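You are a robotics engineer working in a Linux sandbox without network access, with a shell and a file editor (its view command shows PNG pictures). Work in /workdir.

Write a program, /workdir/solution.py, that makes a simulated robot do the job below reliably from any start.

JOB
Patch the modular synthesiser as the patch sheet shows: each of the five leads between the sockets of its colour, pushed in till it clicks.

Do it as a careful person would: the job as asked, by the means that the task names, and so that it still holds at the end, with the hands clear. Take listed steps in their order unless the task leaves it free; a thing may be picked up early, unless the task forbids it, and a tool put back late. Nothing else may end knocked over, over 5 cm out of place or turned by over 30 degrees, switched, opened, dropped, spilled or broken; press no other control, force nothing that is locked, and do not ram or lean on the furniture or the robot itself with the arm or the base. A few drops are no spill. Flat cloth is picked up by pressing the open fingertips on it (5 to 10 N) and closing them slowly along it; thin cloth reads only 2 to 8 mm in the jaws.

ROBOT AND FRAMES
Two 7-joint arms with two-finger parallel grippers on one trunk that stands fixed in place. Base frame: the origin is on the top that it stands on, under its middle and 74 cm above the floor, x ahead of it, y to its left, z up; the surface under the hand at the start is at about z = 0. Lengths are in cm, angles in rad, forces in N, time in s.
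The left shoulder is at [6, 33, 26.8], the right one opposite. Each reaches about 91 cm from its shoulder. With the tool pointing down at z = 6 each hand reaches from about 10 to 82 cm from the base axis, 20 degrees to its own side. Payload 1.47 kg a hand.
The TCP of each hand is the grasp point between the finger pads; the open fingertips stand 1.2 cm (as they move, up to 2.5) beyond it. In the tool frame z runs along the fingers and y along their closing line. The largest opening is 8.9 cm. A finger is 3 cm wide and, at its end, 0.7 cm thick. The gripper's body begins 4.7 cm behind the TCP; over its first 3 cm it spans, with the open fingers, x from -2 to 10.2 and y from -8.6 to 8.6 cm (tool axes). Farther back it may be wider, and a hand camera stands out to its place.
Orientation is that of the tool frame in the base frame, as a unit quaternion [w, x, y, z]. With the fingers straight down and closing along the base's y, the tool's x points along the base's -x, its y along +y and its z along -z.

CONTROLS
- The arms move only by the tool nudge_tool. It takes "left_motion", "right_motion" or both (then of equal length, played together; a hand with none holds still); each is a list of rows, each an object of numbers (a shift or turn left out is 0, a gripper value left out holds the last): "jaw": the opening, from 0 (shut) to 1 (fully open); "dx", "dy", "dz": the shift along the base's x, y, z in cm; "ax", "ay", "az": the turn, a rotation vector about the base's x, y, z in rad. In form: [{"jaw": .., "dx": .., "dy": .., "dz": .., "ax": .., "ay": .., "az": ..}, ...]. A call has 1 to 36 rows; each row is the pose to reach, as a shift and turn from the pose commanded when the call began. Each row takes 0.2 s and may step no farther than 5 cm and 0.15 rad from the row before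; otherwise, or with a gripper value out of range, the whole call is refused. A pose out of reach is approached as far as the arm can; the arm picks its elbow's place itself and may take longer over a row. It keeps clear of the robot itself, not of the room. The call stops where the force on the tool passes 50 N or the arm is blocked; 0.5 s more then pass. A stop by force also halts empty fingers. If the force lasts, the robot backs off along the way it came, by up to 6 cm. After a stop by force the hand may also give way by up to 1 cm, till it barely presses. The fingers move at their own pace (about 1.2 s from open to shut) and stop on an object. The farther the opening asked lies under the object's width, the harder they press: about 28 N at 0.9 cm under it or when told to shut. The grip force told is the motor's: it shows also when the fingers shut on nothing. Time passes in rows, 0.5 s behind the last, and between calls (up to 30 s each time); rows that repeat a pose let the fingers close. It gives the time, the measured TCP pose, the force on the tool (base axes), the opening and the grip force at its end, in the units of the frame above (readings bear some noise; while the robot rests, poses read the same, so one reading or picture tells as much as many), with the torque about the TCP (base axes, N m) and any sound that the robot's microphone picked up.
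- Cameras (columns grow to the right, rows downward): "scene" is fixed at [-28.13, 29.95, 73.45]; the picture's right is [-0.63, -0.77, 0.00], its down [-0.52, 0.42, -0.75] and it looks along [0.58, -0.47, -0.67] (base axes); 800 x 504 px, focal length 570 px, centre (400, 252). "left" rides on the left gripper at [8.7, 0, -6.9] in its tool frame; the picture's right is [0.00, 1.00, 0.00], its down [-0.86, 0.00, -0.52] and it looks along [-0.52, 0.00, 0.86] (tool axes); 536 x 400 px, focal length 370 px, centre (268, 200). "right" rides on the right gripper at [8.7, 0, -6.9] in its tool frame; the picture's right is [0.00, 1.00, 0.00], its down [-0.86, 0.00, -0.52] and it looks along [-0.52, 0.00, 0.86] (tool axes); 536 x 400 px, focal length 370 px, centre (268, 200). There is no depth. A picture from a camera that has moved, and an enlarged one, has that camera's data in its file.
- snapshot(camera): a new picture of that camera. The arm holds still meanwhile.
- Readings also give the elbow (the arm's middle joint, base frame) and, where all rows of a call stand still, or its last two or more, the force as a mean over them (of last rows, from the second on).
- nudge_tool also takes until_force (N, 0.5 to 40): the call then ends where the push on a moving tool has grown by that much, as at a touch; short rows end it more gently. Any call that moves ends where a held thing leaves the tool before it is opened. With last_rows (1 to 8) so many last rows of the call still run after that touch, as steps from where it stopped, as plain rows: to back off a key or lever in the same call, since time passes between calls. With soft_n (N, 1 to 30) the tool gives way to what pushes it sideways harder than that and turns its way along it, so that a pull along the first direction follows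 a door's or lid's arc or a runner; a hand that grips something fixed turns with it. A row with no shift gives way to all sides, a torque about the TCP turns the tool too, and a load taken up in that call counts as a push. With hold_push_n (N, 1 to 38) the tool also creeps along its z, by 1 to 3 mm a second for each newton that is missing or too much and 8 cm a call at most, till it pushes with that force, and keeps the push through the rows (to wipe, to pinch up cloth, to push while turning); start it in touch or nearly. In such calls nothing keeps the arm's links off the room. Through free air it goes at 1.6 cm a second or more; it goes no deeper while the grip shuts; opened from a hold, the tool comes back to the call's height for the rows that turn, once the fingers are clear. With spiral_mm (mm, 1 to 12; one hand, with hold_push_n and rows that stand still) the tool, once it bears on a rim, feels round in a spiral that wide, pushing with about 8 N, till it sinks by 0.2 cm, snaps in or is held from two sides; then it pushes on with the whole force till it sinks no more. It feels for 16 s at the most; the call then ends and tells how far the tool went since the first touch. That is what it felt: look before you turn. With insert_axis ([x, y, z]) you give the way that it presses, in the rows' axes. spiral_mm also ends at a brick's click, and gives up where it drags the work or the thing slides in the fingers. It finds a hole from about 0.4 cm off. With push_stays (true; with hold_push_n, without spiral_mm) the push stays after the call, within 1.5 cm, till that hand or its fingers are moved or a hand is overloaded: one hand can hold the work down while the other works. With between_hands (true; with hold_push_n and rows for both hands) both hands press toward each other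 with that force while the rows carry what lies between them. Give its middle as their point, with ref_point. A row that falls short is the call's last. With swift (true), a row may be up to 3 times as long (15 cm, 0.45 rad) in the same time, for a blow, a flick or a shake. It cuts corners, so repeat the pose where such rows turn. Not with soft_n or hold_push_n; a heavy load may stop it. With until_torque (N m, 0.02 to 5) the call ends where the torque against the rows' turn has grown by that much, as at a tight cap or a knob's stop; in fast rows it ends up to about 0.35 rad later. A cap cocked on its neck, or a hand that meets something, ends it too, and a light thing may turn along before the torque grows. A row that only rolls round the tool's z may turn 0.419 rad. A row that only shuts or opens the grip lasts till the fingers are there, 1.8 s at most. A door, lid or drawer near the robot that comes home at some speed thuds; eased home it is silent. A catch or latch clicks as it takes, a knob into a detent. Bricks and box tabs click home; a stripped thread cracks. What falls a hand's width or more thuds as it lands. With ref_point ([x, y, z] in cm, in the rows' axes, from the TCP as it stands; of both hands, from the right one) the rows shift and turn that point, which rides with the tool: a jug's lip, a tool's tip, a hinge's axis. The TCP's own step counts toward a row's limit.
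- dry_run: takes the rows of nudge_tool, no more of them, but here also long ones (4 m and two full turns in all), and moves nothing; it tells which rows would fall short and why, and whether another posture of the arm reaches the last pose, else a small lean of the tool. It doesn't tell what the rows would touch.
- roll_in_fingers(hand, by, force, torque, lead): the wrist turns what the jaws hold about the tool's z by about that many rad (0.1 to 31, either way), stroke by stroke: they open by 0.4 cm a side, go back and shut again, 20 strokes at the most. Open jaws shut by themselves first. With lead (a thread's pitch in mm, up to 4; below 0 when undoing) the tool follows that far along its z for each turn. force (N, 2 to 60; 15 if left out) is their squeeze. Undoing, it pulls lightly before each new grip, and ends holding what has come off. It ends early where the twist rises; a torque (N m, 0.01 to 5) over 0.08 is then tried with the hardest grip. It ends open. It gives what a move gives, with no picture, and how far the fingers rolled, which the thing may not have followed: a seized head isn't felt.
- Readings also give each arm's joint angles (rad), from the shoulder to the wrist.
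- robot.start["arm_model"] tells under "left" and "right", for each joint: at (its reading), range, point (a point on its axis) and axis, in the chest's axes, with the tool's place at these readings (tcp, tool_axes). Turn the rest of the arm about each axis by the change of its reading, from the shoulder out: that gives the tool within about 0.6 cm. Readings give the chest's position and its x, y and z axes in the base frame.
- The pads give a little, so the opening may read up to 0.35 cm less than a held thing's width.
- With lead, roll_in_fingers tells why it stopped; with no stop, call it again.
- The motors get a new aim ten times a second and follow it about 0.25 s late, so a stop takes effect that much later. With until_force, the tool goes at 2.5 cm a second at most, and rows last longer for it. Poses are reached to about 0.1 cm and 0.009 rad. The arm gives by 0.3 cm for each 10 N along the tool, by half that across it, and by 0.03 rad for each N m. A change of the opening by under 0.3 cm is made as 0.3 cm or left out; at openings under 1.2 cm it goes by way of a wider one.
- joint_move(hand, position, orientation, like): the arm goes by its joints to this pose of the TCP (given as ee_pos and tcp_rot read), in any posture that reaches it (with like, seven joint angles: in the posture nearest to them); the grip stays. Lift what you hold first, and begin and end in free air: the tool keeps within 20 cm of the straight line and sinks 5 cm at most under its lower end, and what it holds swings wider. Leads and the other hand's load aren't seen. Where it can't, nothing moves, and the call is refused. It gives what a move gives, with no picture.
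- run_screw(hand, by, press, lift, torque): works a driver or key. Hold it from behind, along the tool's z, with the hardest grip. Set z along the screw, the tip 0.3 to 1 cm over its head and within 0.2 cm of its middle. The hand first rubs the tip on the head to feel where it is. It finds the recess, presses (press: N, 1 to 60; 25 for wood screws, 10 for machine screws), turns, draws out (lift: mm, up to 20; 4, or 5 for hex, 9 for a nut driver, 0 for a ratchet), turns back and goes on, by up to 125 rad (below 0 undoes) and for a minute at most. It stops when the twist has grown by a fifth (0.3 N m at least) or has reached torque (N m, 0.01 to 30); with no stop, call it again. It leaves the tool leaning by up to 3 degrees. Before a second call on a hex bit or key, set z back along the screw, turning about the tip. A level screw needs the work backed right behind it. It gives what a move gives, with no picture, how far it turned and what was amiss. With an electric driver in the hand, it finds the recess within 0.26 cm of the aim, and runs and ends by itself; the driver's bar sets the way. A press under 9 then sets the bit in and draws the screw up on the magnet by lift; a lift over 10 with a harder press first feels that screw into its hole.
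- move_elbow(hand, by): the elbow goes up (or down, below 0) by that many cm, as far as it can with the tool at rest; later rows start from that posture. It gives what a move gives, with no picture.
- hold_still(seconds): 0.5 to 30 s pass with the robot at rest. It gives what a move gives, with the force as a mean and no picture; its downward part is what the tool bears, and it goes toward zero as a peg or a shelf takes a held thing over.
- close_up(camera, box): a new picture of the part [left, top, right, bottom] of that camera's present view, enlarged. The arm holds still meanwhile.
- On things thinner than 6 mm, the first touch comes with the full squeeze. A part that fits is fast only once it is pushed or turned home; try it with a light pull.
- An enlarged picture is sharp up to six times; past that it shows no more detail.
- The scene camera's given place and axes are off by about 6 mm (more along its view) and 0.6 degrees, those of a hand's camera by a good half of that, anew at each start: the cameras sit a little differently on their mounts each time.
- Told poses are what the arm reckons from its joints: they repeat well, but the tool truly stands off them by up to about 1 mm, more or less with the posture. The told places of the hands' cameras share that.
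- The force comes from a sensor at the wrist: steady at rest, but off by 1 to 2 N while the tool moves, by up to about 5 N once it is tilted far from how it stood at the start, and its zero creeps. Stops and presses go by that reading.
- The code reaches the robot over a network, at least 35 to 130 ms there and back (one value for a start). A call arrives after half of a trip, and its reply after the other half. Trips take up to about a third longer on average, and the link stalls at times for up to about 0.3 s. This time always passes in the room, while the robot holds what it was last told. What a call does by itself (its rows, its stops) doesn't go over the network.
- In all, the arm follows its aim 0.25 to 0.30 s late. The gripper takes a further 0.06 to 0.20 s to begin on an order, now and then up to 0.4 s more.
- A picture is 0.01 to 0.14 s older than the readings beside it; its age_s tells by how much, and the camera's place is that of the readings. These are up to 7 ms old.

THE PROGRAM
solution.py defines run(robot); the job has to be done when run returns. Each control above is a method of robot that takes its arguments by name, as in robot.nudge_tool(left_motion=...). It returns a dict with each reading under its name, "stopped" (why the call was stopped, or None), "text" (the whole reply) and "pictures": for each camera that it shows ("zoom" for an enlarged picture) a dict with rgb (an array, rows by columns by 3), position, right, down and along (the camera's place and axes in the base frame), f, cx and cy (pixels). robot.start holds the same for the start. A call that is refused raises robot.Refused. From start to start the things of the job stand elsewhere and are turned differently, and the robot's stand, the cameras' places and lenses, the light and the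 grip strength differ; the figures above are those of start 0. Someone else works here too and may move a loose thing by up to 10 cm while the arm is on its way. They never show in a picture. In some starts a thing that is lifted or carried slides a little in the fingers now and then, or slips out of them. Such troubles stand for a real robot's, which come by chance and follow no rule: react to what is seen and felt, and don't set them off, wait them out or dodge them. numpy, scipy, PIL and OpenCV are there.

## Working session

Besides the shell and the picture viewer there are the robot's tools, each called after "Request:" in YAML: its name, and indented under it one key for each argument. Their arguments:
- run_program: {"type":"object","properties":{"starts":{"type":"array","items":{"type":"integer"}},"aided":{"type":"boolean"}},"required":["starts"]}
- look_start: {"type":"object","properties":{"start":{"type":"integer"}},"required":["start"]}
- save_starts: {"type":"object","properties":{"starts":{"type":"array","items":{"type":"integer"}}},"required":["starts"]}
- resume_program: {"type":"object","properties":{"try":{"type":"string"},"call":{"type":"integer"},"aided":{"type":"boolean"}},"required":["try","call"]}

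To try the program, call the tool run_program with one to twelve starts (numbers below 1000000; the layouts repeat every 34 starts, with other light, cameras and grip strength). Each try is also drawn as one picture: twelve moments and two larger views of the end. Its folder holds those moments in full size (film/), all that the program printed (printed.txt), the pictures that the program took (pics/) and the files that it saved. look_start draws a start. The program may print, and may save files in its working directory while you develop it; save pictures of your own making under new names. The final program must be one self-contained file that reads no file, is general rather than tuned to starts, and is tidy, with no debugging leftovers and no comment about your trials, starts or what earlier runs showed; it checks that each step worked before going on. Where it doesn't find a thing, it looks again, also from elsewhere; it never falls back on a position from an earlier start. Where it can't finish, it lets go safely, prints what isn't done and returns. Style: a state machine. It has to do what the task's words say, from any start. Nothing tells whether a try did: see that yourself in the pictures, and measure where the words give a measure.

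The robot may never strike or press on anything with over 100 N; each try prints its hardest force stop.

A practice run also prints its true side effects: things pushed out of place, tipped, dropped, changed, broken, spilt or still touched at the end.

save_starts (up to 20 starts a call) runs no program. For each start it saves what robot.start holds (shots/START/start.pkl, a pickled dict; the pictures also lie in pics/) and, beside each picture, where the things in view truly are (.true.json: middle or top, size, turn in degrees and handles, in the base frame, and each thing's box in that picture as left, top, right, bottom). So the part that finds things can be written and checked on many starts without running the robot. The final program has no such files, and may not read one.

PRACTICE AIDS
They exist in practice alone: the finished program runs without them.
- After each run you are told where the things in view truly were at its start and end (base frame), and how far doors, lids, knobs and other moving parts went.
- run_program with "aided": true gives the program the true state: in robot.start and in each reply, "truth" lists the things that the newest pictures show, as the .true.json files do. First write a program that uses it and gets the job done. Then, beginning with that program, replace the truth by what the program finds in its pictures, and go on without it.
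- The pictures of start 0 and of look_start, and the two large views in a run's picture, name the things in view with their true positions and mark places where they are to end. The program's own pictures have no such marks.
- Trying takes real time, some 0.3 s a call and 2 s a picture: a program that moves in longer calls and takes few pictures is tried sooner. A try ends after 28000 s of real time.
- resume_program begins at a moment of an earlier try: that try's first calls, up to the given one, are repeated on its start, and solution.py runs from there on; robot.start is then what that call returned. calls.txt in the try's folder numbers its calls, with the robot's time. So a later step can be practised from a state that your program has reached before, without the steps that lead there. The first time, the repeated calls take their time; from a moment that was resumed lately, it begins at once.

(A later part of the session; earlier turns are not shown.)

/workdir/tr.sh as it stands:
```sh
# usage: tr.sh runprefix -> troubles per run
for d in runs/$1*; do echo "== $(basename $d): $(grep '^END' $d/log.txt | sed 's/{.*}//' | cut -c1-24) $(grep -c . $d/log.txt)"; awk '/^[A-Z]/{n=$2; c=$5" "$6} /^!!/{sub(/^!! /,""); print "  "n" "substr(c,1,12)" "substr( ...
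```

Request:
run_program:
  starts: [138,141,142,145,148,150,151,154,156,158,162,165]

```text
start 138: the program ran to its end; ended at 1768 s after 942 calls; force stops 0; side effects: mini white a is still touched; picture: runs/039_start138/film.png
truly, at the start (base frame, cm): red mini lead middle [18.2, -12.5, 0.3]; red mini plug middle [8.9, -10.7, 0.6], turned -88.0 degrees; red mini plug middle [9.0, -14.9, 0.6], turned -89.0 degrees; yellow mini lead middle [26.3, 30.7, 0.3]; yellow mini plug middle [16.7, 30.1, 0.6], turned -68.0 degrees; yellow mini plug middle [18.3, 26.2, 0.6], turned -68.0 degrees; green mini lead middle [34.5, -25.5, 0.3]; green mini plug middle [25.0, -26.0, 0.6], turned -74.0 degrees; green mini plug middle [26.1, -30.0, 0.6], turned -74.0 degrees; blue mini lead middle [32.8, 36.9, 0.3]; blue mini plug middle [23.3, 36.9, 0.6], turned -77.0 degrees; blue mini plug middle [24.2, 32.8, 0.6], turned -77.0 degrees; white mini lead middle [23.9, 43.7, 0.3]; patch sheet middle [39.3, -0.5, 14.7], turned -90.0 degrees; envelope knob middle [26.8, -0.7, 5.5], turned to 70.0 degrees (shut 0.0, open 300.0); oscillator knob middle [26.5, 4.3, 5.5], turned to 150.0 degrees (shut 0.0, open 300.0)
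truly, at the end (base frame, cm): red mini lead middle [18.3, 15.7, 11.0]; red mini plug middle [22.0, 13.5, 5.7], turned 84.0 degrees; red mini plug middle [21.6, 18.4, 5.7], turned 157.0 degrees; yellow mini lead middle [21.5, 12.5, 10.2]; yellow mini plug middle [22.3, 8.5, 5.7], turned 84.0 degrees; yellow mini plug middle [17.1, 13.1, 5.7], turned -104.0 degrees; green mini lead middle [22.1, 4.6, 9.6]; green mini plug middle [17.4, 8.1, 5.7], turned 164.0 degrees; green mini plug middle [23.0, -1.5, 5.7], turned 49.0 degrees; blue mini lead middle [20.6, 10.6, 12.1]; blue mini plug middle [16.8, 18.1, 5.7], turned 101.0 degrees; blue mini plug middle [22.6, 3.5, 5.7], turned 46.0 degrees; white mini lead middle [27.9, -25.2, 30.1]; white mini plug middle [23.7, -18.2, 40.1], turned -144.0 degrees; white mini plug middle [26.5, -25.4, 15.6], turned 30.0 degrees; noise knob middle [27.3, -6.2, 5.5], turned to 0.0 degrees (shut 0.0, open 300.0)
truly, parts that move: envelope knob turns from 0 (shut) to 300 (open) degrees: 70 at the start, 70 to 70 on the way, 70 at the end; oscillator knob turns from 0 (shut) to 300 (open) degrees: 150 at the start, 150 to 150 on the way, 150 at the end; noise knob turns from 0 (shut) to 300 (open) degrees: 0 at the start, 0 to 0 on the way, 0 at the end; filter knob turns from 0 (shut) to 300 (open) degrees: 220 at the start, 220 to 220 on the way, 220 at the end; clock knob turns from 0 (shut) to 300 (open) degrees: 110 at the start, 110 to 110 on the way, 110 at the end; sequencer knob turns from 0 (shut) to 300 (open) degrees: 190 at the start, 190 to 190 on the way, 190 at the end
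EXC

start 141: the program ran to its end; ended at 1540 s after 887 calls; force stops 0; side effects: none; picture: runs/039_start141/film.png
truly, at the start (base frame, cm): red mini lead middle [30.1, -22.8, 0.3]; red mini plug middle [20.7, -23.7, 0.6], turned -72.0 degrees; red mini plug middle [22.0, -27.7, 0.6], turned -72.0 degrees; yellow mini lead middle [36.2, 23.4, 0.3]; yellow mini plug middle [26.7, 23.4, 0.6], turned -77.0 degrees; yellow mini plug middle [27.6, 19.3, 0.6], turned -77.0 degrees; green mini lead middle [21.2, -29.3, 0.5]; green mini plug middle [13.9, -22.9, 0.6], turned -100.0 degrees; green mini plug middle [13.2, -27.1, 0.6], turned -100.0 degrees; blue mini lead middle [38.5, 38.0, 0.3]; blue mini plug middle [29.1, 36.9, 0.6], turned -70.0 degrees; blue mini plug middle [30.4, 32.9, 0.6], turned -70.0 degrees; white mini lead middle [27.8, 36.3, 0.3]; white mini plug middle [18.8, 33.2, 0.6], turned -58.0 degrees; white mini plug middle [21.1, 29.6, 0.6], turned -58.0 degrees; patch sheet middle [44.0, -3.7, 14.7], turned -91.0 degrees
truly, at the end (base frame, cm): red mini lead middle [25.1, 7.8, 14.8]; red mini plug middle [25.8, 9.6, 5.7], turned -174.0 degrees; red mini plug middle [25.2, 4.7, 5.7], turned 67.0 degrees; yellow mini lead middle [23.1, 1.5, 14.7]; yellow mini plug middle [24.6, -0.3, 5.7], turned 58.0 degrees; yellow mini plug middle [20.3, 5.2, 5.7], turned -122.0 degrees; green mini lead middle [22.2, -3.1, 10.0]; green mini plug middle [23.4, -10.2, 5.8], turned 80.0 degrees; green mini plug middle [19.7, 0.3, 5.7], turned 179.0 degrees; blue mini lead middle [22.8, 2.9, 13.1]; blue mini plug middle [24.0, -5.3, 5.7], turned 29.0 degrees; blue mini plug middle [20.9, 10.2, 5.8], turned -54.0 degrees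; white mini lead middle [19.7, -7.4, 14.8]; white mini plug middle [18.6, -9.7, 5.7], turned 28.0 degrees; white mini plug middle [19.2, -4.7, 5.7], turned -78.0 degrees; brown diffuser block middle [23.8, -63.4, 5.0], turned -91.0 degrees
truly, parts that move: noise knob turns from 0 (shut) to 300 (open) degrees: 0 at the start, 0 to 0 on the way, 0 at the end; oscillator knob turns from 0 (shut) to 300 (open) degrees: 150 at the start, 150 to 150 on the way, 150 at the end; envelope knob turns from 0 (shut) to 300 (open) degrees: 70 at the start, 70 to 70 on the way, 70 at the end; clock knob turns from 0 (shut) to 300 (open) degrees: 110 at the start, 110 to 110 on the way, 110 at the end; filter knob turns from 0 (shut) to 300 (open) degrees: 220 at the start, 220 to 220 on the way, 220 at the end; sequencer knob turns from 0 (shut) to 300 (open) degrees: 190 at the start, 190 to 190 on the way, 190 at the end
END 10 troubles 15

start 142: the program ran to its end; ended at 953 s after 579 calls; force stops 0; side effects: none; picture: runs/039_start142/film.png
truly, at the start (base frame, cm): red mini lead middle [41.5, -35.6, 0.3]; red mini plug middle [32.0, -35.6, 0.6], turned -77.0 degrees; red mini plug middle [33.0, -39.7, 0.6], turned -77.0 degrees; yellow mini lead middle [31.4, 14.7, 0.3]; yellow mini plug middle [21.9, 13.9, 0.6], turned -72.0 degrees; yellow mini plug middle [23.2, 9.9, 0.6], turned -72.0 degrees; green mini lead middle [30.0, -39.0, 0.3]; green mini plug middle [20.6, -37.5, 0.6], turned -86.0 degrees; green mini plug middle [20.9, -41.7, 0.6], turned -86.0 degrees; blue mini lead middle [20.0, 14.1, 0.3]; blue mini plug middle [11.1, 17.4, 0.6], turned -98.0 degrees; blue mini plug middle [10.6, 13.3, 0.6], turned -98.0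 degrees; white mini lead middle [39.0, 31.3, 0.3]; white mini plug middle [31.6, 37.2, 0.6], turned -115.0 degrees; white mini plug middle [29.8, 33.4, 0.6], turned -116.0 degrees; patch sheet middle [43.4, -11.0, 14.7], turned -90.0 degrees
truly, at the end (base frame, cm): red mini lead middle [25.4, -3.3, 14.6]; red mini plug middle [26.5, -4.6, 5.7], turned 71.0 degrees; red mini plug middle [27.1, 0.4, 5.7], turned -163.0 degrees; yellow mini lead middle [22.8, -8.1, 14.6]; yellow mini plug middle [25.9, -9.6, 5.7], turned 104.0 degrees; yellow mini plug middle [21.7, -4.0, 5.7], turned -123.0 degrees; green mini lead middle [21.4, -14.5, 14.5]; green mini plug middle [24.7, -19.5, 5.7], turned 85.0 degrees; green mini plug middle [21.0, -9.0, 5.7], turned -163.0 degrees; blue mini lead middle [24.8, -6.0, 13.8]; blue mini plug middle [22.3, 1.0, 5.7], turned -138.0 degrees; blue mini plug middle [25.3, -14.5, 5.7], turned 72.0 degrees; white mini lead middle [20.0, -16.8, 14.9]; white mini plug middle [20.4, -13.9, 5.7], turned -158.0 degrees; white mini plug middle [19.8, -18.9, 5.7], turned 53.0 degrees; noise knob middle [28.1, -24.9, 5.5], turned to 0.0 degrees (shut 0.0, open 300.0)
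truly, parts that move: clock knob turns from 0 (shut) to 300 (open) degrees: 110 at the start, 110 to 110 on the way, 110 at the end; noise knob turns from 0 (shut) to 300 (open) degrees: 0 at the start, 0 to 0 on the way, 0 at the end; envelope knob turns from 0 (shut) to 300 (open) degrees: 70 at the start, 70 to 70 on the way, 70 at the end; oscillator knob turns from 0 (shut) to 300 (open) degrees: 150 at the start, 150 to 150 on the way, 150 at the end; sequencer knob turns from 0 (shut) to 300 (open) degrees: 190 at the start, 190 to 190 on the way, 190 at the end; filter knob turns from 0 (shut) to 300 (open) degrees: 220 at the start, 220 to 220 on the way, 220 at the end
END 10 troubles 0

start 145: the program ran to its end; ended at 941 s after 571 calls; force stops 0; side effects: none; picture: runs/039_start145/film.png
truly, at the start (base frame, cm): red mini lead middle [39.4, -39.9, 0.3]; red mini plug middle [32.5, -33.4, 0.6], turned -120.0 degrees; red mini plug middle [30.4, -37.0, 0.6], turned -120.0 degrees; yellow mini lead middle [32.2, 14.2, 0.3]; yellow mini plug middle [23.0, 16.4, 0.6], turned -91.0 degrees; yellow mini plug middle [22.9, 12.2, 0.6], turned -91.0 degrees; green mini lead middle [18.8, -48.3, 0.3]; blue mini lead middle [20.8, 20.4, 0.3]; blue mini plug middle [12.5, 25.1, 0.6], turned -107.0 degrees; blue mini plug middle [11.3, 21.1, 0.6], turned -107.0 degrees; white mini lead middle [40.1, 30.8, 0.3]; white mini plug middle [33.2, 37.3, 0.6], turned -121.0 degrees; white mini plug middle [31.1, 33.7, 0.6], turned -121.0 degrees; patch sheet middle [43.4, -11.0, 14.7], turned -90.0 degrees; clock knob middle [30.9, 1.6, 5.5], turned to 110.0 degrees (shut 0.0, open 300.0); envelope knob middle [27.2, -12.9, 5.5],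 turned to 70.0 degrees (shut 0.0, open 300.0)
truly, at the end (base frame, cm): red mini lead middle [24.8, -0.7, 14.6]; red mini plug middle [25.8, -2.3, 5.7], turned 64.0 degrees; red mini plug middle [27.0, 2.6, 5.7], turned -161.0 degrees; yellow mini lead middle [23.0, -4.7, 13.0]; yellow mini plug middle [24.6, -7.1, 5.7], turned 81.0 degrees; yellow mini plug middle [21.0, -1.1, 5.7], turned -131.0 degrees; green mini lead middle [19.5, -11.6, 14.5]; green mini plug middle [22.1, -16.8, 5.7], turned 105.0 degrees; green mini plug middle [19.8, -5.9, 5.7], turned -179.0 degrees; blue mini lead middle [23.7, -3.4, 13.9]; blue mini plug middle [22.2, 3.8, 5.7], turned -139.0 degrees; blue mini plug middle [23.3, -12.0, 5.7], turned 62.0 degrees; white mini lead middle [18.1, -13.9, 14.8]; white mini plug middle [18.6, -10.8, 5.7], turned -169.0 degrees; white mini plug middle [17.4, -15.6, 5.7], turned 72.0 degrees; noise knob middle [24.8, -22.6, 5.5], turned to 0.0 degrees (shut 0.0, open 300.0)
truly, parts that move: clock knob turns from 0 (shut) to 300 (open) degrees: 110 at the start, 110 to 110 on the way, 110 at the end; envelope knob turns from 0 (shut) to 300 (open) degrees: 70 at the start, 70 to 70 on the way, 70 at the end; sequencer knob turns from 0 (shut) to 300 (open) degrees: 190 at the start, 190 to 190 on the way, 190 at the end; filter knob turns from 0 (shut) to 300 (open) degrees: 220 at the start, 220 to 220 on the way, 220 at the end; noise knob turns from 0 (shut) to 300 (open) degrees: 0 at the start, 0 to 0 on the way, 0 at the end; oscillator knob turns from 0 (shut) to 300 (open) degrees: 150 at the start, 150 to 150 on the way, 150 at the end
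END 10 troubles 0

start 148: the program ran to its end; ended at 1325 s after 700 calls; force stops 0; side effects: none; picture: runs/039_start148/film.png
truly, at the start (base frame, cm): red mini lead middle [18.4, -4.4, 0.3]; red mini plug middle [9.3, -6.8, 0.6], turned -63.0 degrees; red mini plug middle [11.2, -10.5, 0.6], turned -63.0 degrees; yellow mini lead middle [41.2, 33.8, 0.3]; yellow mini plug middle [32.2, 36.5, 0.6], turned -94.0 degrees; yellow mini plug middle [31.8, 32.6, 0.6], turned -96.0 degrees; blue mini lead middle [29.4, 37.5, 0.3]; blue mini plug middle [23.1, 39.6, 0.6], turned -130.0 degrees; blue mini plug middle [20.4, 36.3, 0.6], turned -130.0 degrees; white mini lead middle [22.4, 57.9, 0.3]; white mini plug middle [13.3, 55.1, 0.6], turned -60.0 degrees; white mini plug middle [15.4, 51.4, 0.6], turned -60.0 degrees; patch sheet middle [43.4, 9.0, 14.7], turned -90.0 degrees; envelope knob middle [28.7, 7.7, 5.5], turned to 70.0 degrees (shut 0.0, open 300.0); oscillator knob middle [29.6, 12.6, 5.5], turned to 150.0 degrees (shut 0.0, open 300.0); filter knob middle [27.8, 2.7, 5.5], turned to 220.0 degrees (shut 0.0, open 300.0)
truly, at the end (base frame, cm): red mini lead middle [26.4, 22.9, 14.7]; red mini plug middle [27.4, 20.4, 5.7], turned 68.0 degrees; red mini plug middle [28.2, 25.3, 5.7], turned 169.0 degrees; yellow mini lead middle [21.9, 17.6, 13.9]; yellow mini plug middle [26.6, 15.4, 5.7], turned 34.0 degrees; yellow mini plug middle [22.6, 21.2, 5.7], turned -174.0 degrees; green mini lead middle [22.5, 11.2, 11.0]; green mini plug middle [24.9, 5.6, 5.7], turned 41.0 degrees; green mini plug middle [21.8, 16.3, 5.7], turned 148.0 degrees; blue mini lead middle [24.0, 17.8, 13.2]; blue mini plug middle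 [25.8, 10.5, 5.7], turned -6.0 degrees; blue mini plug middle [23.4, 26.1, 5.7], turned -174.0 degrees; white mini lead middle [21.0, 8.9, 12.1]; white mini plug middle [20.9, 11.3, 5.7], turned -126.0 degrees; white mini plug middle [20.1, 6.4, 5.7], turned 18.0 degrees; brown diffuser block middle [23.8, -53.4, 5.0], turned -91.0 degrees
truly, parts that move: envelope knob turns from 0 (shut) to 300 (open) degrees: 70 at the start, 70 to 70 on the way, 70 at the end; oscillator knob turns from 0 (shut) to 300 (open) degrees: 150 at the start, 150 to 150 on the way, 150 at the end; filter knob turns from 0 (shut) to 300 (open) degrees: 220 at the start, 220 to 220 on the way, 220 at the end; noise knob turns from 0 (shut) to 300 (open) degrees: 0 at the start, 0 to 0 on the way, 0 at the end; clock knob turns from 0 (shut) to 300 (open) degrees: 110 at the start, 110 to 110 on the way, 110 at the end; sequencer knob turns from 0 (shut) to 300 (open) degrees: 190 at the start, 190 to 190 on the way, 190 at the end
END 10 troubles 2

start 150: the program ran to its end; ended at 956 s after 554 calls; force stops 0; side effects: none; picture: runs/039_start150/film.png
truly, at the start (base frame, cm): red mini lead middle [34.8, -35.5, 0.3]; red mini plug middle [26.7, -30.6, 0.6], turned -109.0 degrees; red mini plug middle [25.4, -34.5, 0.6], turned -109.0 degrees; yellow mini lead middle [19.8, 9.9, 0.3]; yellow mini plug middle [10.4, 8.5, 0.6], turned -69.0 degrees; yellow mini plug middle [11.9, 4.6, 0.6], turned -69.0 degrees; green mini lead middle [41.7, -47.9, 0.3]; green mini plug middle [33.6, -42.9, 0.6], turned -109.0 degrees; green mini plug middle [32.2, -46.8, 0.6], turned -109.0 degrees; blue mini lead middle [34.3, 27.9, 0.3]; white mini lead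 middle [28.3, 38.6, 0.3]; patch sheet middle [43.4, -11.0, 14.7], turned -90.0 degrees; clock knob middle [28.9, 3.2, 5.5], turned to 110.0 degrees (shut 0.0, open 300.0); noise knob middle [31.8, -21.6, 5.5], turned to 0.0 degrees (shut 0.0, open 300.0); filter knob middle [31.2, -16.7, 5.5], turned to 220.0 degrees (shut 0.0, open 300.0); sequencer knob middle [29.5, -1.8, 5.5], turned to 190.0 degrees (shut 0.0, open 300.0)
truly, at the end (base frame, cm): red mini lead middle [22.9, 1.3, 12.2]; red mini plug middle [25.0, 2.7, 5.7], turned -117.0 degrees; red mini plug middle [25.5, -2.2, 5.7], turned 83.0 degrees; yellow mini lead middle [24.7, -3.1, 10.3]; yellow mini plug middle [20.7, -2.8, 5.7], turned -104.0 degrees; yellow mini plug middle [26.1, -7.2, 5.7], turned 54.0 degrees; green mini lead middle [22.4, -12.9, 14.3]; green mini plug middle [27.3, -17.1, 5.7], turned 57.0 degrees; green mini plug middle [21.2, -7.8, 5.8], turned -177.0 degrees; blue mini lead middle [22.3, -5.9, 13.8]; blue mini plug middle [26.7, -12.2, 5.7], turned 91.0 degrees; blue mini plug middle [20.1, 2.2, 5.7], turned -113.0 degrees; white mini lead middle [21.5, -15.7, 14.9]; white mini plug middle [22.4, -17.7, 5.7], turned 75.0 degrees; white mini plug middle [21.8, -12.7, 5.7], turned -154.0 degrees; brown diffuser block middle [23.8, -73.4, 5.0], turned -91.0 degrees
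truly, parts that move: clock knob turns from 0 (shut) to 300 (open) degrees: 110 at the start, 110 to 110 on the way, 110 at the end; noise knob turns from 0 (shut) to 300 (open) degrees: 0 at the start, 0 to 0 on the way, 0 at the end; filter knob turns from 0 (shut) to 300 (open) degrees: 220 at the start, 220 to 220 on the way, 220 at the end; sequencer knob turns from 0 (shut) to 300 (open) degrees: 190 at the start, 190 to 190 on the way, 190 at the end; envelope knob turns from 0 (shut) to 300 (open) degrees: 70 at the start, 70 to 70 on the way, 70 at the end; oscillator knob turns from 0 (shut) to 300 (open) degrees: 150 at the start, 150 to 150 on the way, 150 at the end
END 10 troubles 0

start 151: the program ran to its end; ended at 1323 s after 788 calls; force stops 0; side effects: none; picture: runs/039_start151/film.png
truly, at the start (base frame, cm): red mini lead middle [29.0, -22.6, 0.3]; red mini plug middle [19.6, -21.5, 0.6], turned -84.0 degrees; red mini plug middle [20.0, -25.7, 0.6], turned -84.0 degrees; yellow mini lead middle [37.9, 22.6, 0.3]; yellow mini plug middle [28.4, 23.4, 0.6], turned -82.0 degrees; yellow mini plug middle [29.0, 19.3, 0.6], turned -82.0 degrees; green mini lead middle [28.7, -32.6, 0.3]; green mini plug middle [19.2, -33.2, 0.6], turned -73.0 degrees; green mini plug middle [20.4, -37.2, 0.6], turned -73.0 degrees; blue mini lead middle [25.8, 24.7, 0.3]; white mini lead middle [29.9, 45.5, 0.3]; patch sheet middle [43.6, -5.7, 14.7], turned -89.0 degrees; envelope knob middle [30.1, -5.1, 5.5], turned to 70.0 degrees (shut 0.0, open 300.0); filter knob middle [30.1, -10.1, 5.5], turned to 220.0 degrees (shut 0.0, open 300.0); oscillator knob middle [30.1, -0.1, 5.5], turned to 150.0 degrees (shut 0.0, open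 300.0); noise knob middle [30.1, -15.1, 5.5], turned to 0.0 degrees (shut 0.0, open 300.0)
truly, at the end (base frame, cm): red mini lead middle [24.1, 5.8, 13.7]; red mini plug middle [26.1, 4.9, 5.7], turned 92.0 degrees; red mini plug middle [26.1, 9.9, 5.7], turned -164.0 degrees; yellow mini lead middle [23.2, 1.1, 14.6]; yellow mini plug middle [26.1, -0.1, 5.7], turned 76.0 degrees; yellow mini plug middle [21.2, 4.9, 5.7], turned -116.0 degrees; green mini lead middle [25.6, -3.8, 10.1]; green mini plug middle [21.2, -0.1, 5.7], turned -140.0 degrees; green mini plug middle [26.1, -10.1, 5.7], turned 46.0 degrees; blue mini lead middle [21.3, 1.6, 13.3]; blue mini plug middle [26.1, -5.1, 5.7], turned 121.0 degrees; blue mini plug middle [21.2, 9.9, 5.7], turned 150.0 degrees; white mini lead middle [23.8, -8.6, 10.2]; white mini plug middle [21.2, -10.1, 5.7], turned 82.0 degrees; white mini plug middle [21.2, -5.1, 5.7], turned -126.0 degrees; brown diffuser block middle [23.8, -63.4, 5.0], turned -91.0 degrees
truly, parts that move: envelope knob turns from 0 (shut) to 300 (open) degrees: 70 at the start, 70 to 70 on the way, 70 at the end; filter knob turns from 0 (shut) to 300 (open) degrees: 220 at the start, 220 to 220 on the way, 220 at the end; oscillator knob turns from 0 (shut) to 300 (open) degrees: 150 at the start, 150 to 150 on the way, 150 at the end; noise knob turns from 0 (shut) to 300 (open) degrees: 0 at the start, 0 to 0 on the way, 0 at the end; sequencer knob turns from 0 (shut) to 300 (open) degrees: 190 at the start, 190 to 190 on the way, 190 at the end; clock knob turns from 0 (shut) to 300 (open) degrees: 110 at the start, 110 to 110 on the way, 110 at the end
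END 10 troubles 3

start 154: the program ran to its end; ended at 1158 s after 712 calls; force stops 0; side effects: none; picture: runs/039_start154/film.png
truly, at the start (base frame, cm): red mini lead middle [33.6, -33.5, 0.3]; red mini plug middle [25.6, -28.4, 0.6], turned -109.0 degrees; red mini plug middle [24.2, -32.4, 0.6], turned -109.0 degrees; yellow mini lead middle [37.9, 16.5, 0.3]; yellow mini plug middle [32.1, 19.3, 0.6], turned -109.0 degrees; yellow mini plug middle [30.7, 15.4, 0.6], turned -109.0 degrees; green mini lead middle [35.1, -46.0, 0.3]; green mini plug middle [28.1, -39.7, 0.6], turned -120.0 degrees; green mini plug middle [26.0, -43.3, 0.6], turned -120.0 degrees; blue mini lead middle [20.1, 19.4, 0.3]; white mini lead middle [37.0, 35.2, 0.3]; white mini plug middle [31.2, 42.6, 0.6], turned -129.0 degrees; white mini plug middle [28.5, 39.3, 0.6], turned -129.0 degrees; patch sheet middle [44.3, -4.2, 14.7], turned -89.0 degrees; filter knob middle [29.7, -14.9, 5.5], turned to 220.0 degrees (shut 0.0, open 300.0); envelope knob middle [29.6, -9.9, 5.5], turned to 70.0 degrees (shut 0.0, open 300.0)
truly, at the end (base frame, cm): red mini lead middle [23.3, 2.2, 9.6]; red mini plug middle [25.3, 5.0, 5.7], turned -138.0 degrees; red mini plug middle [25.4, 0.1, 5.7], turned 78.0 degrees; yellow mini lead middle [22.6, -0.1, 8.9]; yellow mini plug middle [20.5, -0.1, 5.7], turned -88.0 degrees; yellow mini plug middle [25.5, -4.9, 5.7], turned 123.0 degrees; green mini lead middle [21.8, -10.5, 14.6]; green mini plug middle [25.7, -14.9, 5.7], turned 91.0 degrees; green mini plug middle [20.6, -5.1, 5.8], turned -177.0 degrees; blue mini lead middle [24.4, -2.0, 13.6]; blue mini plug middle [20.4, 4.9, 5.7], turned -162.0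 degrees; blue mini plug middle [25.6, -9.9, 5.7], turned 77.0 degrees; white mini lead middle [20.7, -12.9, 14.9]; white mini plug middle [20.7, -10.0, 5.7], turned -150.0 degrees; white mini plug middle [20.8, -15.0, 5.7], turned 38.0 degrees; brown diffuser block middle [23.8, -68.4, 5.0], turned -91.0 degrees
truly, parts that move: filter knob turns from 0 (shut) to 300 (open) degrees: 220 at the start, 220 to 220 on the way, 220 at the end; envelope knob turns from 0 (shut) to 300 (open) degrees: 70 at the start, 70 to 70 on the way, 70 at the end; noise knob turns from 0 (shut) to 300 (open) degrees: 0 at the start, 0 to 0 on the way, 0 at the end; oscillator knob turns from 0 (shut) to 300 (open) degrees: 150 at the start, 150 to 150 on the way, 150 at the end; sequencer knob turns from 0 (shut) to 300 (open) degrees: 190 at the start, 190 to 190 on the way, 190 at the end; clock knob turns from 0 (shut) to 300 (open) degrees: 110 at the start, 110 to 110 on the way, 110 at the end
END 10 troubles 1

start 156: the program ran to its end; ended at 1159 s after 684 calls; force stops 0; side effects: none; picture: runs/039_start156/film.png
truly, at the start (base frame, cm): red mini lead middle [20.9, -39.7, 0.3]; red mini plug middle [11.9, -42.5, 0.6], turned -60.0 degrees; red mini plug middle [14.0, -46.1, 0.6], turned -60.0 degrees; yellow mini lead middle [43.1, 2.3, 0.3]; yellow mini plug middle [35.2, 7.5, 0.6], turned -110.0 degrees; yellow mini plug middle [33.7, 3.6, 0.6], turned -110.0 degrees; green mini lead middle [29.9, -61.5, 0.3]; green mini plug middle [21.7, -56.7, 0.6], turned -107.0 degrees; green mini plug middle [20.4, -60.8, 0.6], turned -107.0 degrees; white mini lead middle [42.5, 22.8, 0.3]; white mini plug middle [33.1, 23.6, 0.6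], turned -82.0 degrees; white mini plug middle [33.6, 19.4, 0.6], turned -82.0 degrees; teal diffuser block middle [16.3, -83.4, 3.8], turned -93.0 degrees; orange diffuser block middle [8.8, -83.4, 2.5], turned -97.0 degrees; orange diffuser block middle [1.3, -83.4, 2.5], turned -93.0 degrees; brown diffuser block middle [23.8, -83.4, 5.0], turned -91.0 degrees
truly, at the end (base frame, cm): red mini lead middle [22.9, -8.1, 10.9]; red mini plug middle [26.1, -6.4, 5.8], turned -146.0 degrees; red mini plug middle [26.4, -11.4, 5.9], turned 80.0 degrees; yellow mini lead middle [25.4, -12.1, 9.8]; yellow mini plug middle [21.5, -11.7, 5.7], turned -108.0 degrees; yellow mini plug middle [26.7, -16.4, 5.7], turned 93.0 degrees; green mini lead middle [26.9, -20.6, 11.2]; green mini plug middle [21.8, -16.7, 5.7], turned -127.0 degrees; green mini plug middle [27.3, -26.4, 5.7], turned 23.0 degrees; blue mini lead middle [25.6, -13.3, 13.7]; blue mini plug middle [21.2, -6.7, 5.7], turned -116.0 degrees; blue mini plug middle [27.0, -21.4, 5.7], turned 34.0 degrees; white mini lead middle [22.8, -24.6, 14.9]; white mini plug middle [22.1, -21.6, 5.7], turned -151.0 degrees; white mini plug middle [22.4, -26.6, 5.7], turned 50.0 degrees; noise knob middle [31.5, -31.1, 5.5], turned to 0.0 degrees (shut 0.0, open 300.0)
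truly, parts that move: noise knob turns from 0 (shut) to 300 (open) degrees: 0 at the start, 0 to 0 on the way, 0 at the end; filter knob turns from 0 (shut) to 300 (open) degrees: 220 at the start, 220 to 220 on the way, 220 at the end; envelope knob turns from 0 (shut) to 300 (open) degrees: 70 at the start, 70 to 70 on the way, 70 at the end; clock knob turns from 0 (shut) to 300 (open) degrees: 110 at the start, 110 to 110 on the way, 110 at the end; sequencer knob turns from 0 (shut) to 300 (open) degrees: 190 at the start, 190 to 190 on the way, 190 at the end; oscillator knob turns from 0 (shut) to 300 (open) degrees: 150 at the start, 150 to 150 on the way, 150 at the end
END 10 troubles 1

start 158: the program ran to its end; ended at 1095 s after 622 calls; force stops 0; side effects: none; picture: runs/039_start158/film.png
truly, at the start (base frame, cm): red mini lead middle [40.5, -33.1, 0.3]; red mini plug middle [31.4, -30.2, 0.6], turned -95.0 degrees; red mini plug middle [31.1, -34.4, 0.6], turned -95.0 degrees; yellow mini lead middle [38.3, 16.1, 0.3]; yellow mini plug middle [28.9, 17.2, 0.6], turned -84.0 degrees; yellow mini plug middle [29.4, 13.0, 0.6], turned -84.0 degrees; green mini lead middle [27.1, -39.6, 0.3]; green mini plug middle [20.1, -33.1, 0.6], turned -120.0 degrees; green mini plug middle [18.0, -36.8, 0.6], turned -120.0 degrees; blue mini lead middle [30.8, 21.8, 0.3]; blue mini plug middle [21.4, 22.7, 0.6], turned -83.0 degrees; blue mini plug middle [21.9, 18.5, 0.6], turned -83.0 degrees; white mini lead middle [17.5, 16.8, 0.3]; white mini plug middle [11.4, 24.0, 0.6], turned -127.0 degrees; white mini plug middle [8.9, 20.7, 0.6], turned -127.0 degrees; patch sheet middle [44.1, -8.8, 14.7], turned -89.0 degrees
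truly, at the end (base frame, cm): red mini lead middle [20.9, -0.9, 10.4]; red mini plug middle [23.3, 1.7, 5.7], turned -140.0 degrees; red mini plug middle [23.5, -3.3, 5.7], turned 114.0 degrees; yellow mini lead middle [22.0, -4.4, 10.5]; yellow mini plug middle [18.6, -3.4, 5.7], turned -109.0 degrees; yellow mini plug middle [23.6, -8.3, 5.7], turned 62.0 degrees; green mini lead middle [19.1, -14.2, 14.1]; green mini plug middle [23.8, -18.3, 5.7], turned 79.0 degrees; green mini plug middle [18.7, -8.4, 5.7], turned -177.0 degrees; blue mini lead middle [22.4, -5.2, 13.6]; blue mini plug middle [18.4, 1.6, 5.7], turned -158.0 degrees; blue mini plug middle [23.7, -13.2, 5.7], turned 82.0 degrees; white mini lead middle [18.0, -16.8, 14.7]; white mini plug middle [19.0, -18.4, 5.7], turned 97.0 degrees; white mini plug middle [18.8, -13.4, 5.7], turned -160.0 degrees; noise knob middle [28.0, -23.1, 5.5], turned to 0.0 degrees (shut 0.0, open 300.0)
truly, parts that move: clock knob turns from 0 (shut) to 300 (open) degrees: 110 at the start, 110 to 110 on the way, 110 at the end; noise knob turns from 0 (shut) to 300 (open) degrees: 0 at the start, 0 to 0 on the way, 0 at the end; envelope knob turns from 0 (shut) to 300 (open) degrees: 70 at the start, 70 to 70 on the way, 70 at the end; oscillator knob turns from 0 (shut) to 300 (open) degrees: 150 at the start, 150 to 150 on the way, 150 at the end; sequencer knob turns from 0 (shut) to 300 (open) degrees: 190 at the start, 190 to 190 on the way, 190 at the end; filter knob turns from 0 (shut) to 300 (open) degrees: 220 at the start, 220 to 220 on the way, 220 at the end
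END 10 troubles 1

start 162: the program ran to its end; ended at 1009 s after 596 calls; force stops 0; side effects: none; picture: runs/039_start162/film.png
truly, at the start (base frame, cm): red mini lead middle [41.4, -37.3, 0.3]; red mini plug middle [32.2, -35.0, 0.6], turned -91.0 degrees; red mini plug middle [32.1, -39.2, 0.6], turned -91.0 degrees; yellow mini lead middle [27.9, 16.4, 0.3]; yellow mini plug middle [18.8, 13.9, 0.6], turned -62.0 degrees; yellow mini plug middle [20.7, 10.2, 0.6], turned -62.0 degrees; green mini lead middle [20.3, -49.6, 0.3]; blue mini lead middle [41.1, 23.2, 0.3]; blue mini plug middle [32.5, 27.1, 0.6], turned -102.0 degrees; blue mini plug middle [31.6, 23.0, 0.6], turned -102.0 degrees; white mini lead middle [26.9, 30.5, 0.3]; white mini plug middle [18.9, 34.7, 0.6], turned -112.0 degrees; white mini plug middle [17.3, 30.8, 0.6], turned -112.0 degrees; patch sheet middle [44.0, -12.9, 14.7], turned -91.0 degrees; clock knob middle [27.1, 0.0, 5.5], turned to 110.0 degrees (shut 0.0, open 300.0); sequencer knob middle [27.5, -5.0, 5.5], turned to 190.0 degrees (shut 0.0, open 300.0)
truly, at the end (base frame, cm): red mini lead middle [19.4, -1.7, 11.6]; red mini plug middle [23.5, -5.3, 5.7], turned 83.0 degrees; red mini plug middle [23.1, -0.4, 5.8], turned -164.0 degrees; yellow mini lead middle [21.3, -8.8, 14.8]; yellow mini plug middle [24.0, -10.3, 5.7], turned 76.0 degrees; yellow mini plug middle [18.7, -5.8, 5.7], turned -110.0 degrees; green mini lead middle [21.0, -15.5, 14.5]; green mini plug middle [25.0, -20.3, 5.7], turned 36.0 degrees; green mini plug middle [19.1, -10.8, 5.7], turned -179.0 degrees; blue mini lead middle [23.0, -7.0, 13.2]; blue mini plug middle [18.2, -0.9, 5.7], turned -111.0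 degrees; blue mini plug middle [24.5, -15.3, 5.7], turned 74.0 degrees; white mini lead middle [19.7, -17.9, 14.9]; white mini plug middle [19.6, -15.8, 5.7], turned -152.0 degrees; white mini plug middle [20.1, -20.8, 5.7], turned 67.0 degrees; noise knob middle [29.4, -24.9, 5.5], turned to 0.0 degrees (shut 0.0, open 300.0)
truly, parts that move: clock knob turns from 0 (shut) to 300 (open) degrees: 110 at the start, 110 to 110 on the way, 110 at the end; sequencer knob turns from 0 (shut) to 300 (open) degrees: 190 at the start, 190 to 190 on the way, 190 at the end; noise knob turns from 0 (shut) to 300 (open) degrees: 0 at the start, 0 to 0 on the way, 0 at the end; filter knob turns from 0 (shut) to 300 (open) degrees: 220 at the start, 220 to 220 on the way, 220 at the end; oscillator knob turns from 0 (shut) to 300 (open) degrees: 150 at the start, 150 to 150 on the way, 150 at the end; envelope knob turns from 0 (shut) to 300 (open) degrees: 70 at the start, 70 to 70 on the way, 70 at the end
END 10 troubles 1

start 165: the program ran to its end; ended at 1024 s after 631 calls; force stops 0; side effects: none; picture: runs/039_start165/film.png
truly, at the start (base frame, cm): red mini lead middle [30.1, -23.3, 0.3]; red mini plug middle [20.6, -22.6, 0.6], turned -81.0 degrees; red mini plug middle [21.3, -26.7, 0.6], turned -81.0 degrees; yellow mini lead middle [28.0, 23.8, 0.3]; green mini lead middle [37.5, -31.8, 0.3]; green mini plug middle [28.2, -30.3, 0.6], turned -86.0 degrees; green mini plug middle [28.4, -34.5, 0.6], turned -86.0 degrees; blue mini lead middle [36.6, 35.7, 0.3]; blue mini plug middle [28.3, 31.1, 0.6], turned -74.0 degrees; white mini lead middle [22.2, 40.1, 0.3]; white mini plug middle [14.4, 45.6, 0.6], turned -112.0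 degrees; white mini plug middle [12.8, 41.7, 0.6], turned -112.0 degrees; patch sheet middle [44.3, 1.5, 14.7], turned -89.0 degrees; envelope knob middle [29.7, -2.5, 5.5], turned to 70.0 degrees (shut 0.0, open 300.0); filter knob middle [29.0, -7.5, 5.5], turned to 220.0 degrees (shut 0.0, open 300.0); oscillator knob middle [30.3, 2.4, 5.5], turned to 150.0 degrees (shut 0.0, open 300.0)
truly, at the end (base frame, cm): red mini lead middle [26.1, 11.3, 13.2]; red mini plug middle [27.8, 12.9, 5.7], turned -163.0 degrees; red mini plug middle [27.1, 7.9, 5.7], turned 68.0 degrees; yellow mini lead middle [26.8, 8.0, 11.0]; yellow mini plug middle [22.2, 8.6, 5.7], turned -63.0 degrees; yellow mini plug middle [26.4, 3.0, 5.7], turned 41.0 degrees; green mini lead middle [25.4, -0.7, 9.7]; green mini plug middle [21.5, 3.6, 5.7], turned -145.0 degrees; green mini plug middle [25.0, -7.0, 5.7], turned 38.0 degrees; blue mini lead middle [23.2, 5.3, 14.0]; blue mini plug middle [25.7, -2.0, 5.7], turned 96.0 degrees; blue mini plug middle [22.9, 13.5, 5.7], turned -169.0 degrees; white mini plug middle [20.9, -1.3, 5.7], turned -163.0 degrees; brown diffuser block middle [23.8, -63.4, 5.0], turned -91.0 degrees; teal diffuser block middle [16.3, -63.4, 3.8], turned -93.0 degrees; brown diffuser block middle [23.8, -71.2, 5.0], turned -93.0 degrees
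truly, parts that move: envelope knob turns from 0 (shut) to 300 (open) degrees: 70 at the start, 70 to 70 on the way, 70 at the end; filter knob turns from 0 (shut) to 300 (open) degrees: 220 at the start, 220 to 220 on the way, 220 at the end; oscillator knob turns from 0 (shut) to 300 (open) degrees: 150 at the start, 150 to 150 on the way, 150 at the end; noise knob turns from 0 (shut) to 300 (open) degrees: 0 at the start, 0 to 0 on the way, 0 at the end; sequencer knob turns from 0 (shut) to 300 (open) degrees: 190 at the start, 190 to 190 on the way, 190 at the end; clock knob turns from 0 (shut) to 300 (open) degrees: 110 at the start, 110 to 110 on the way, 110 at the end
END 10 troubles 1
```

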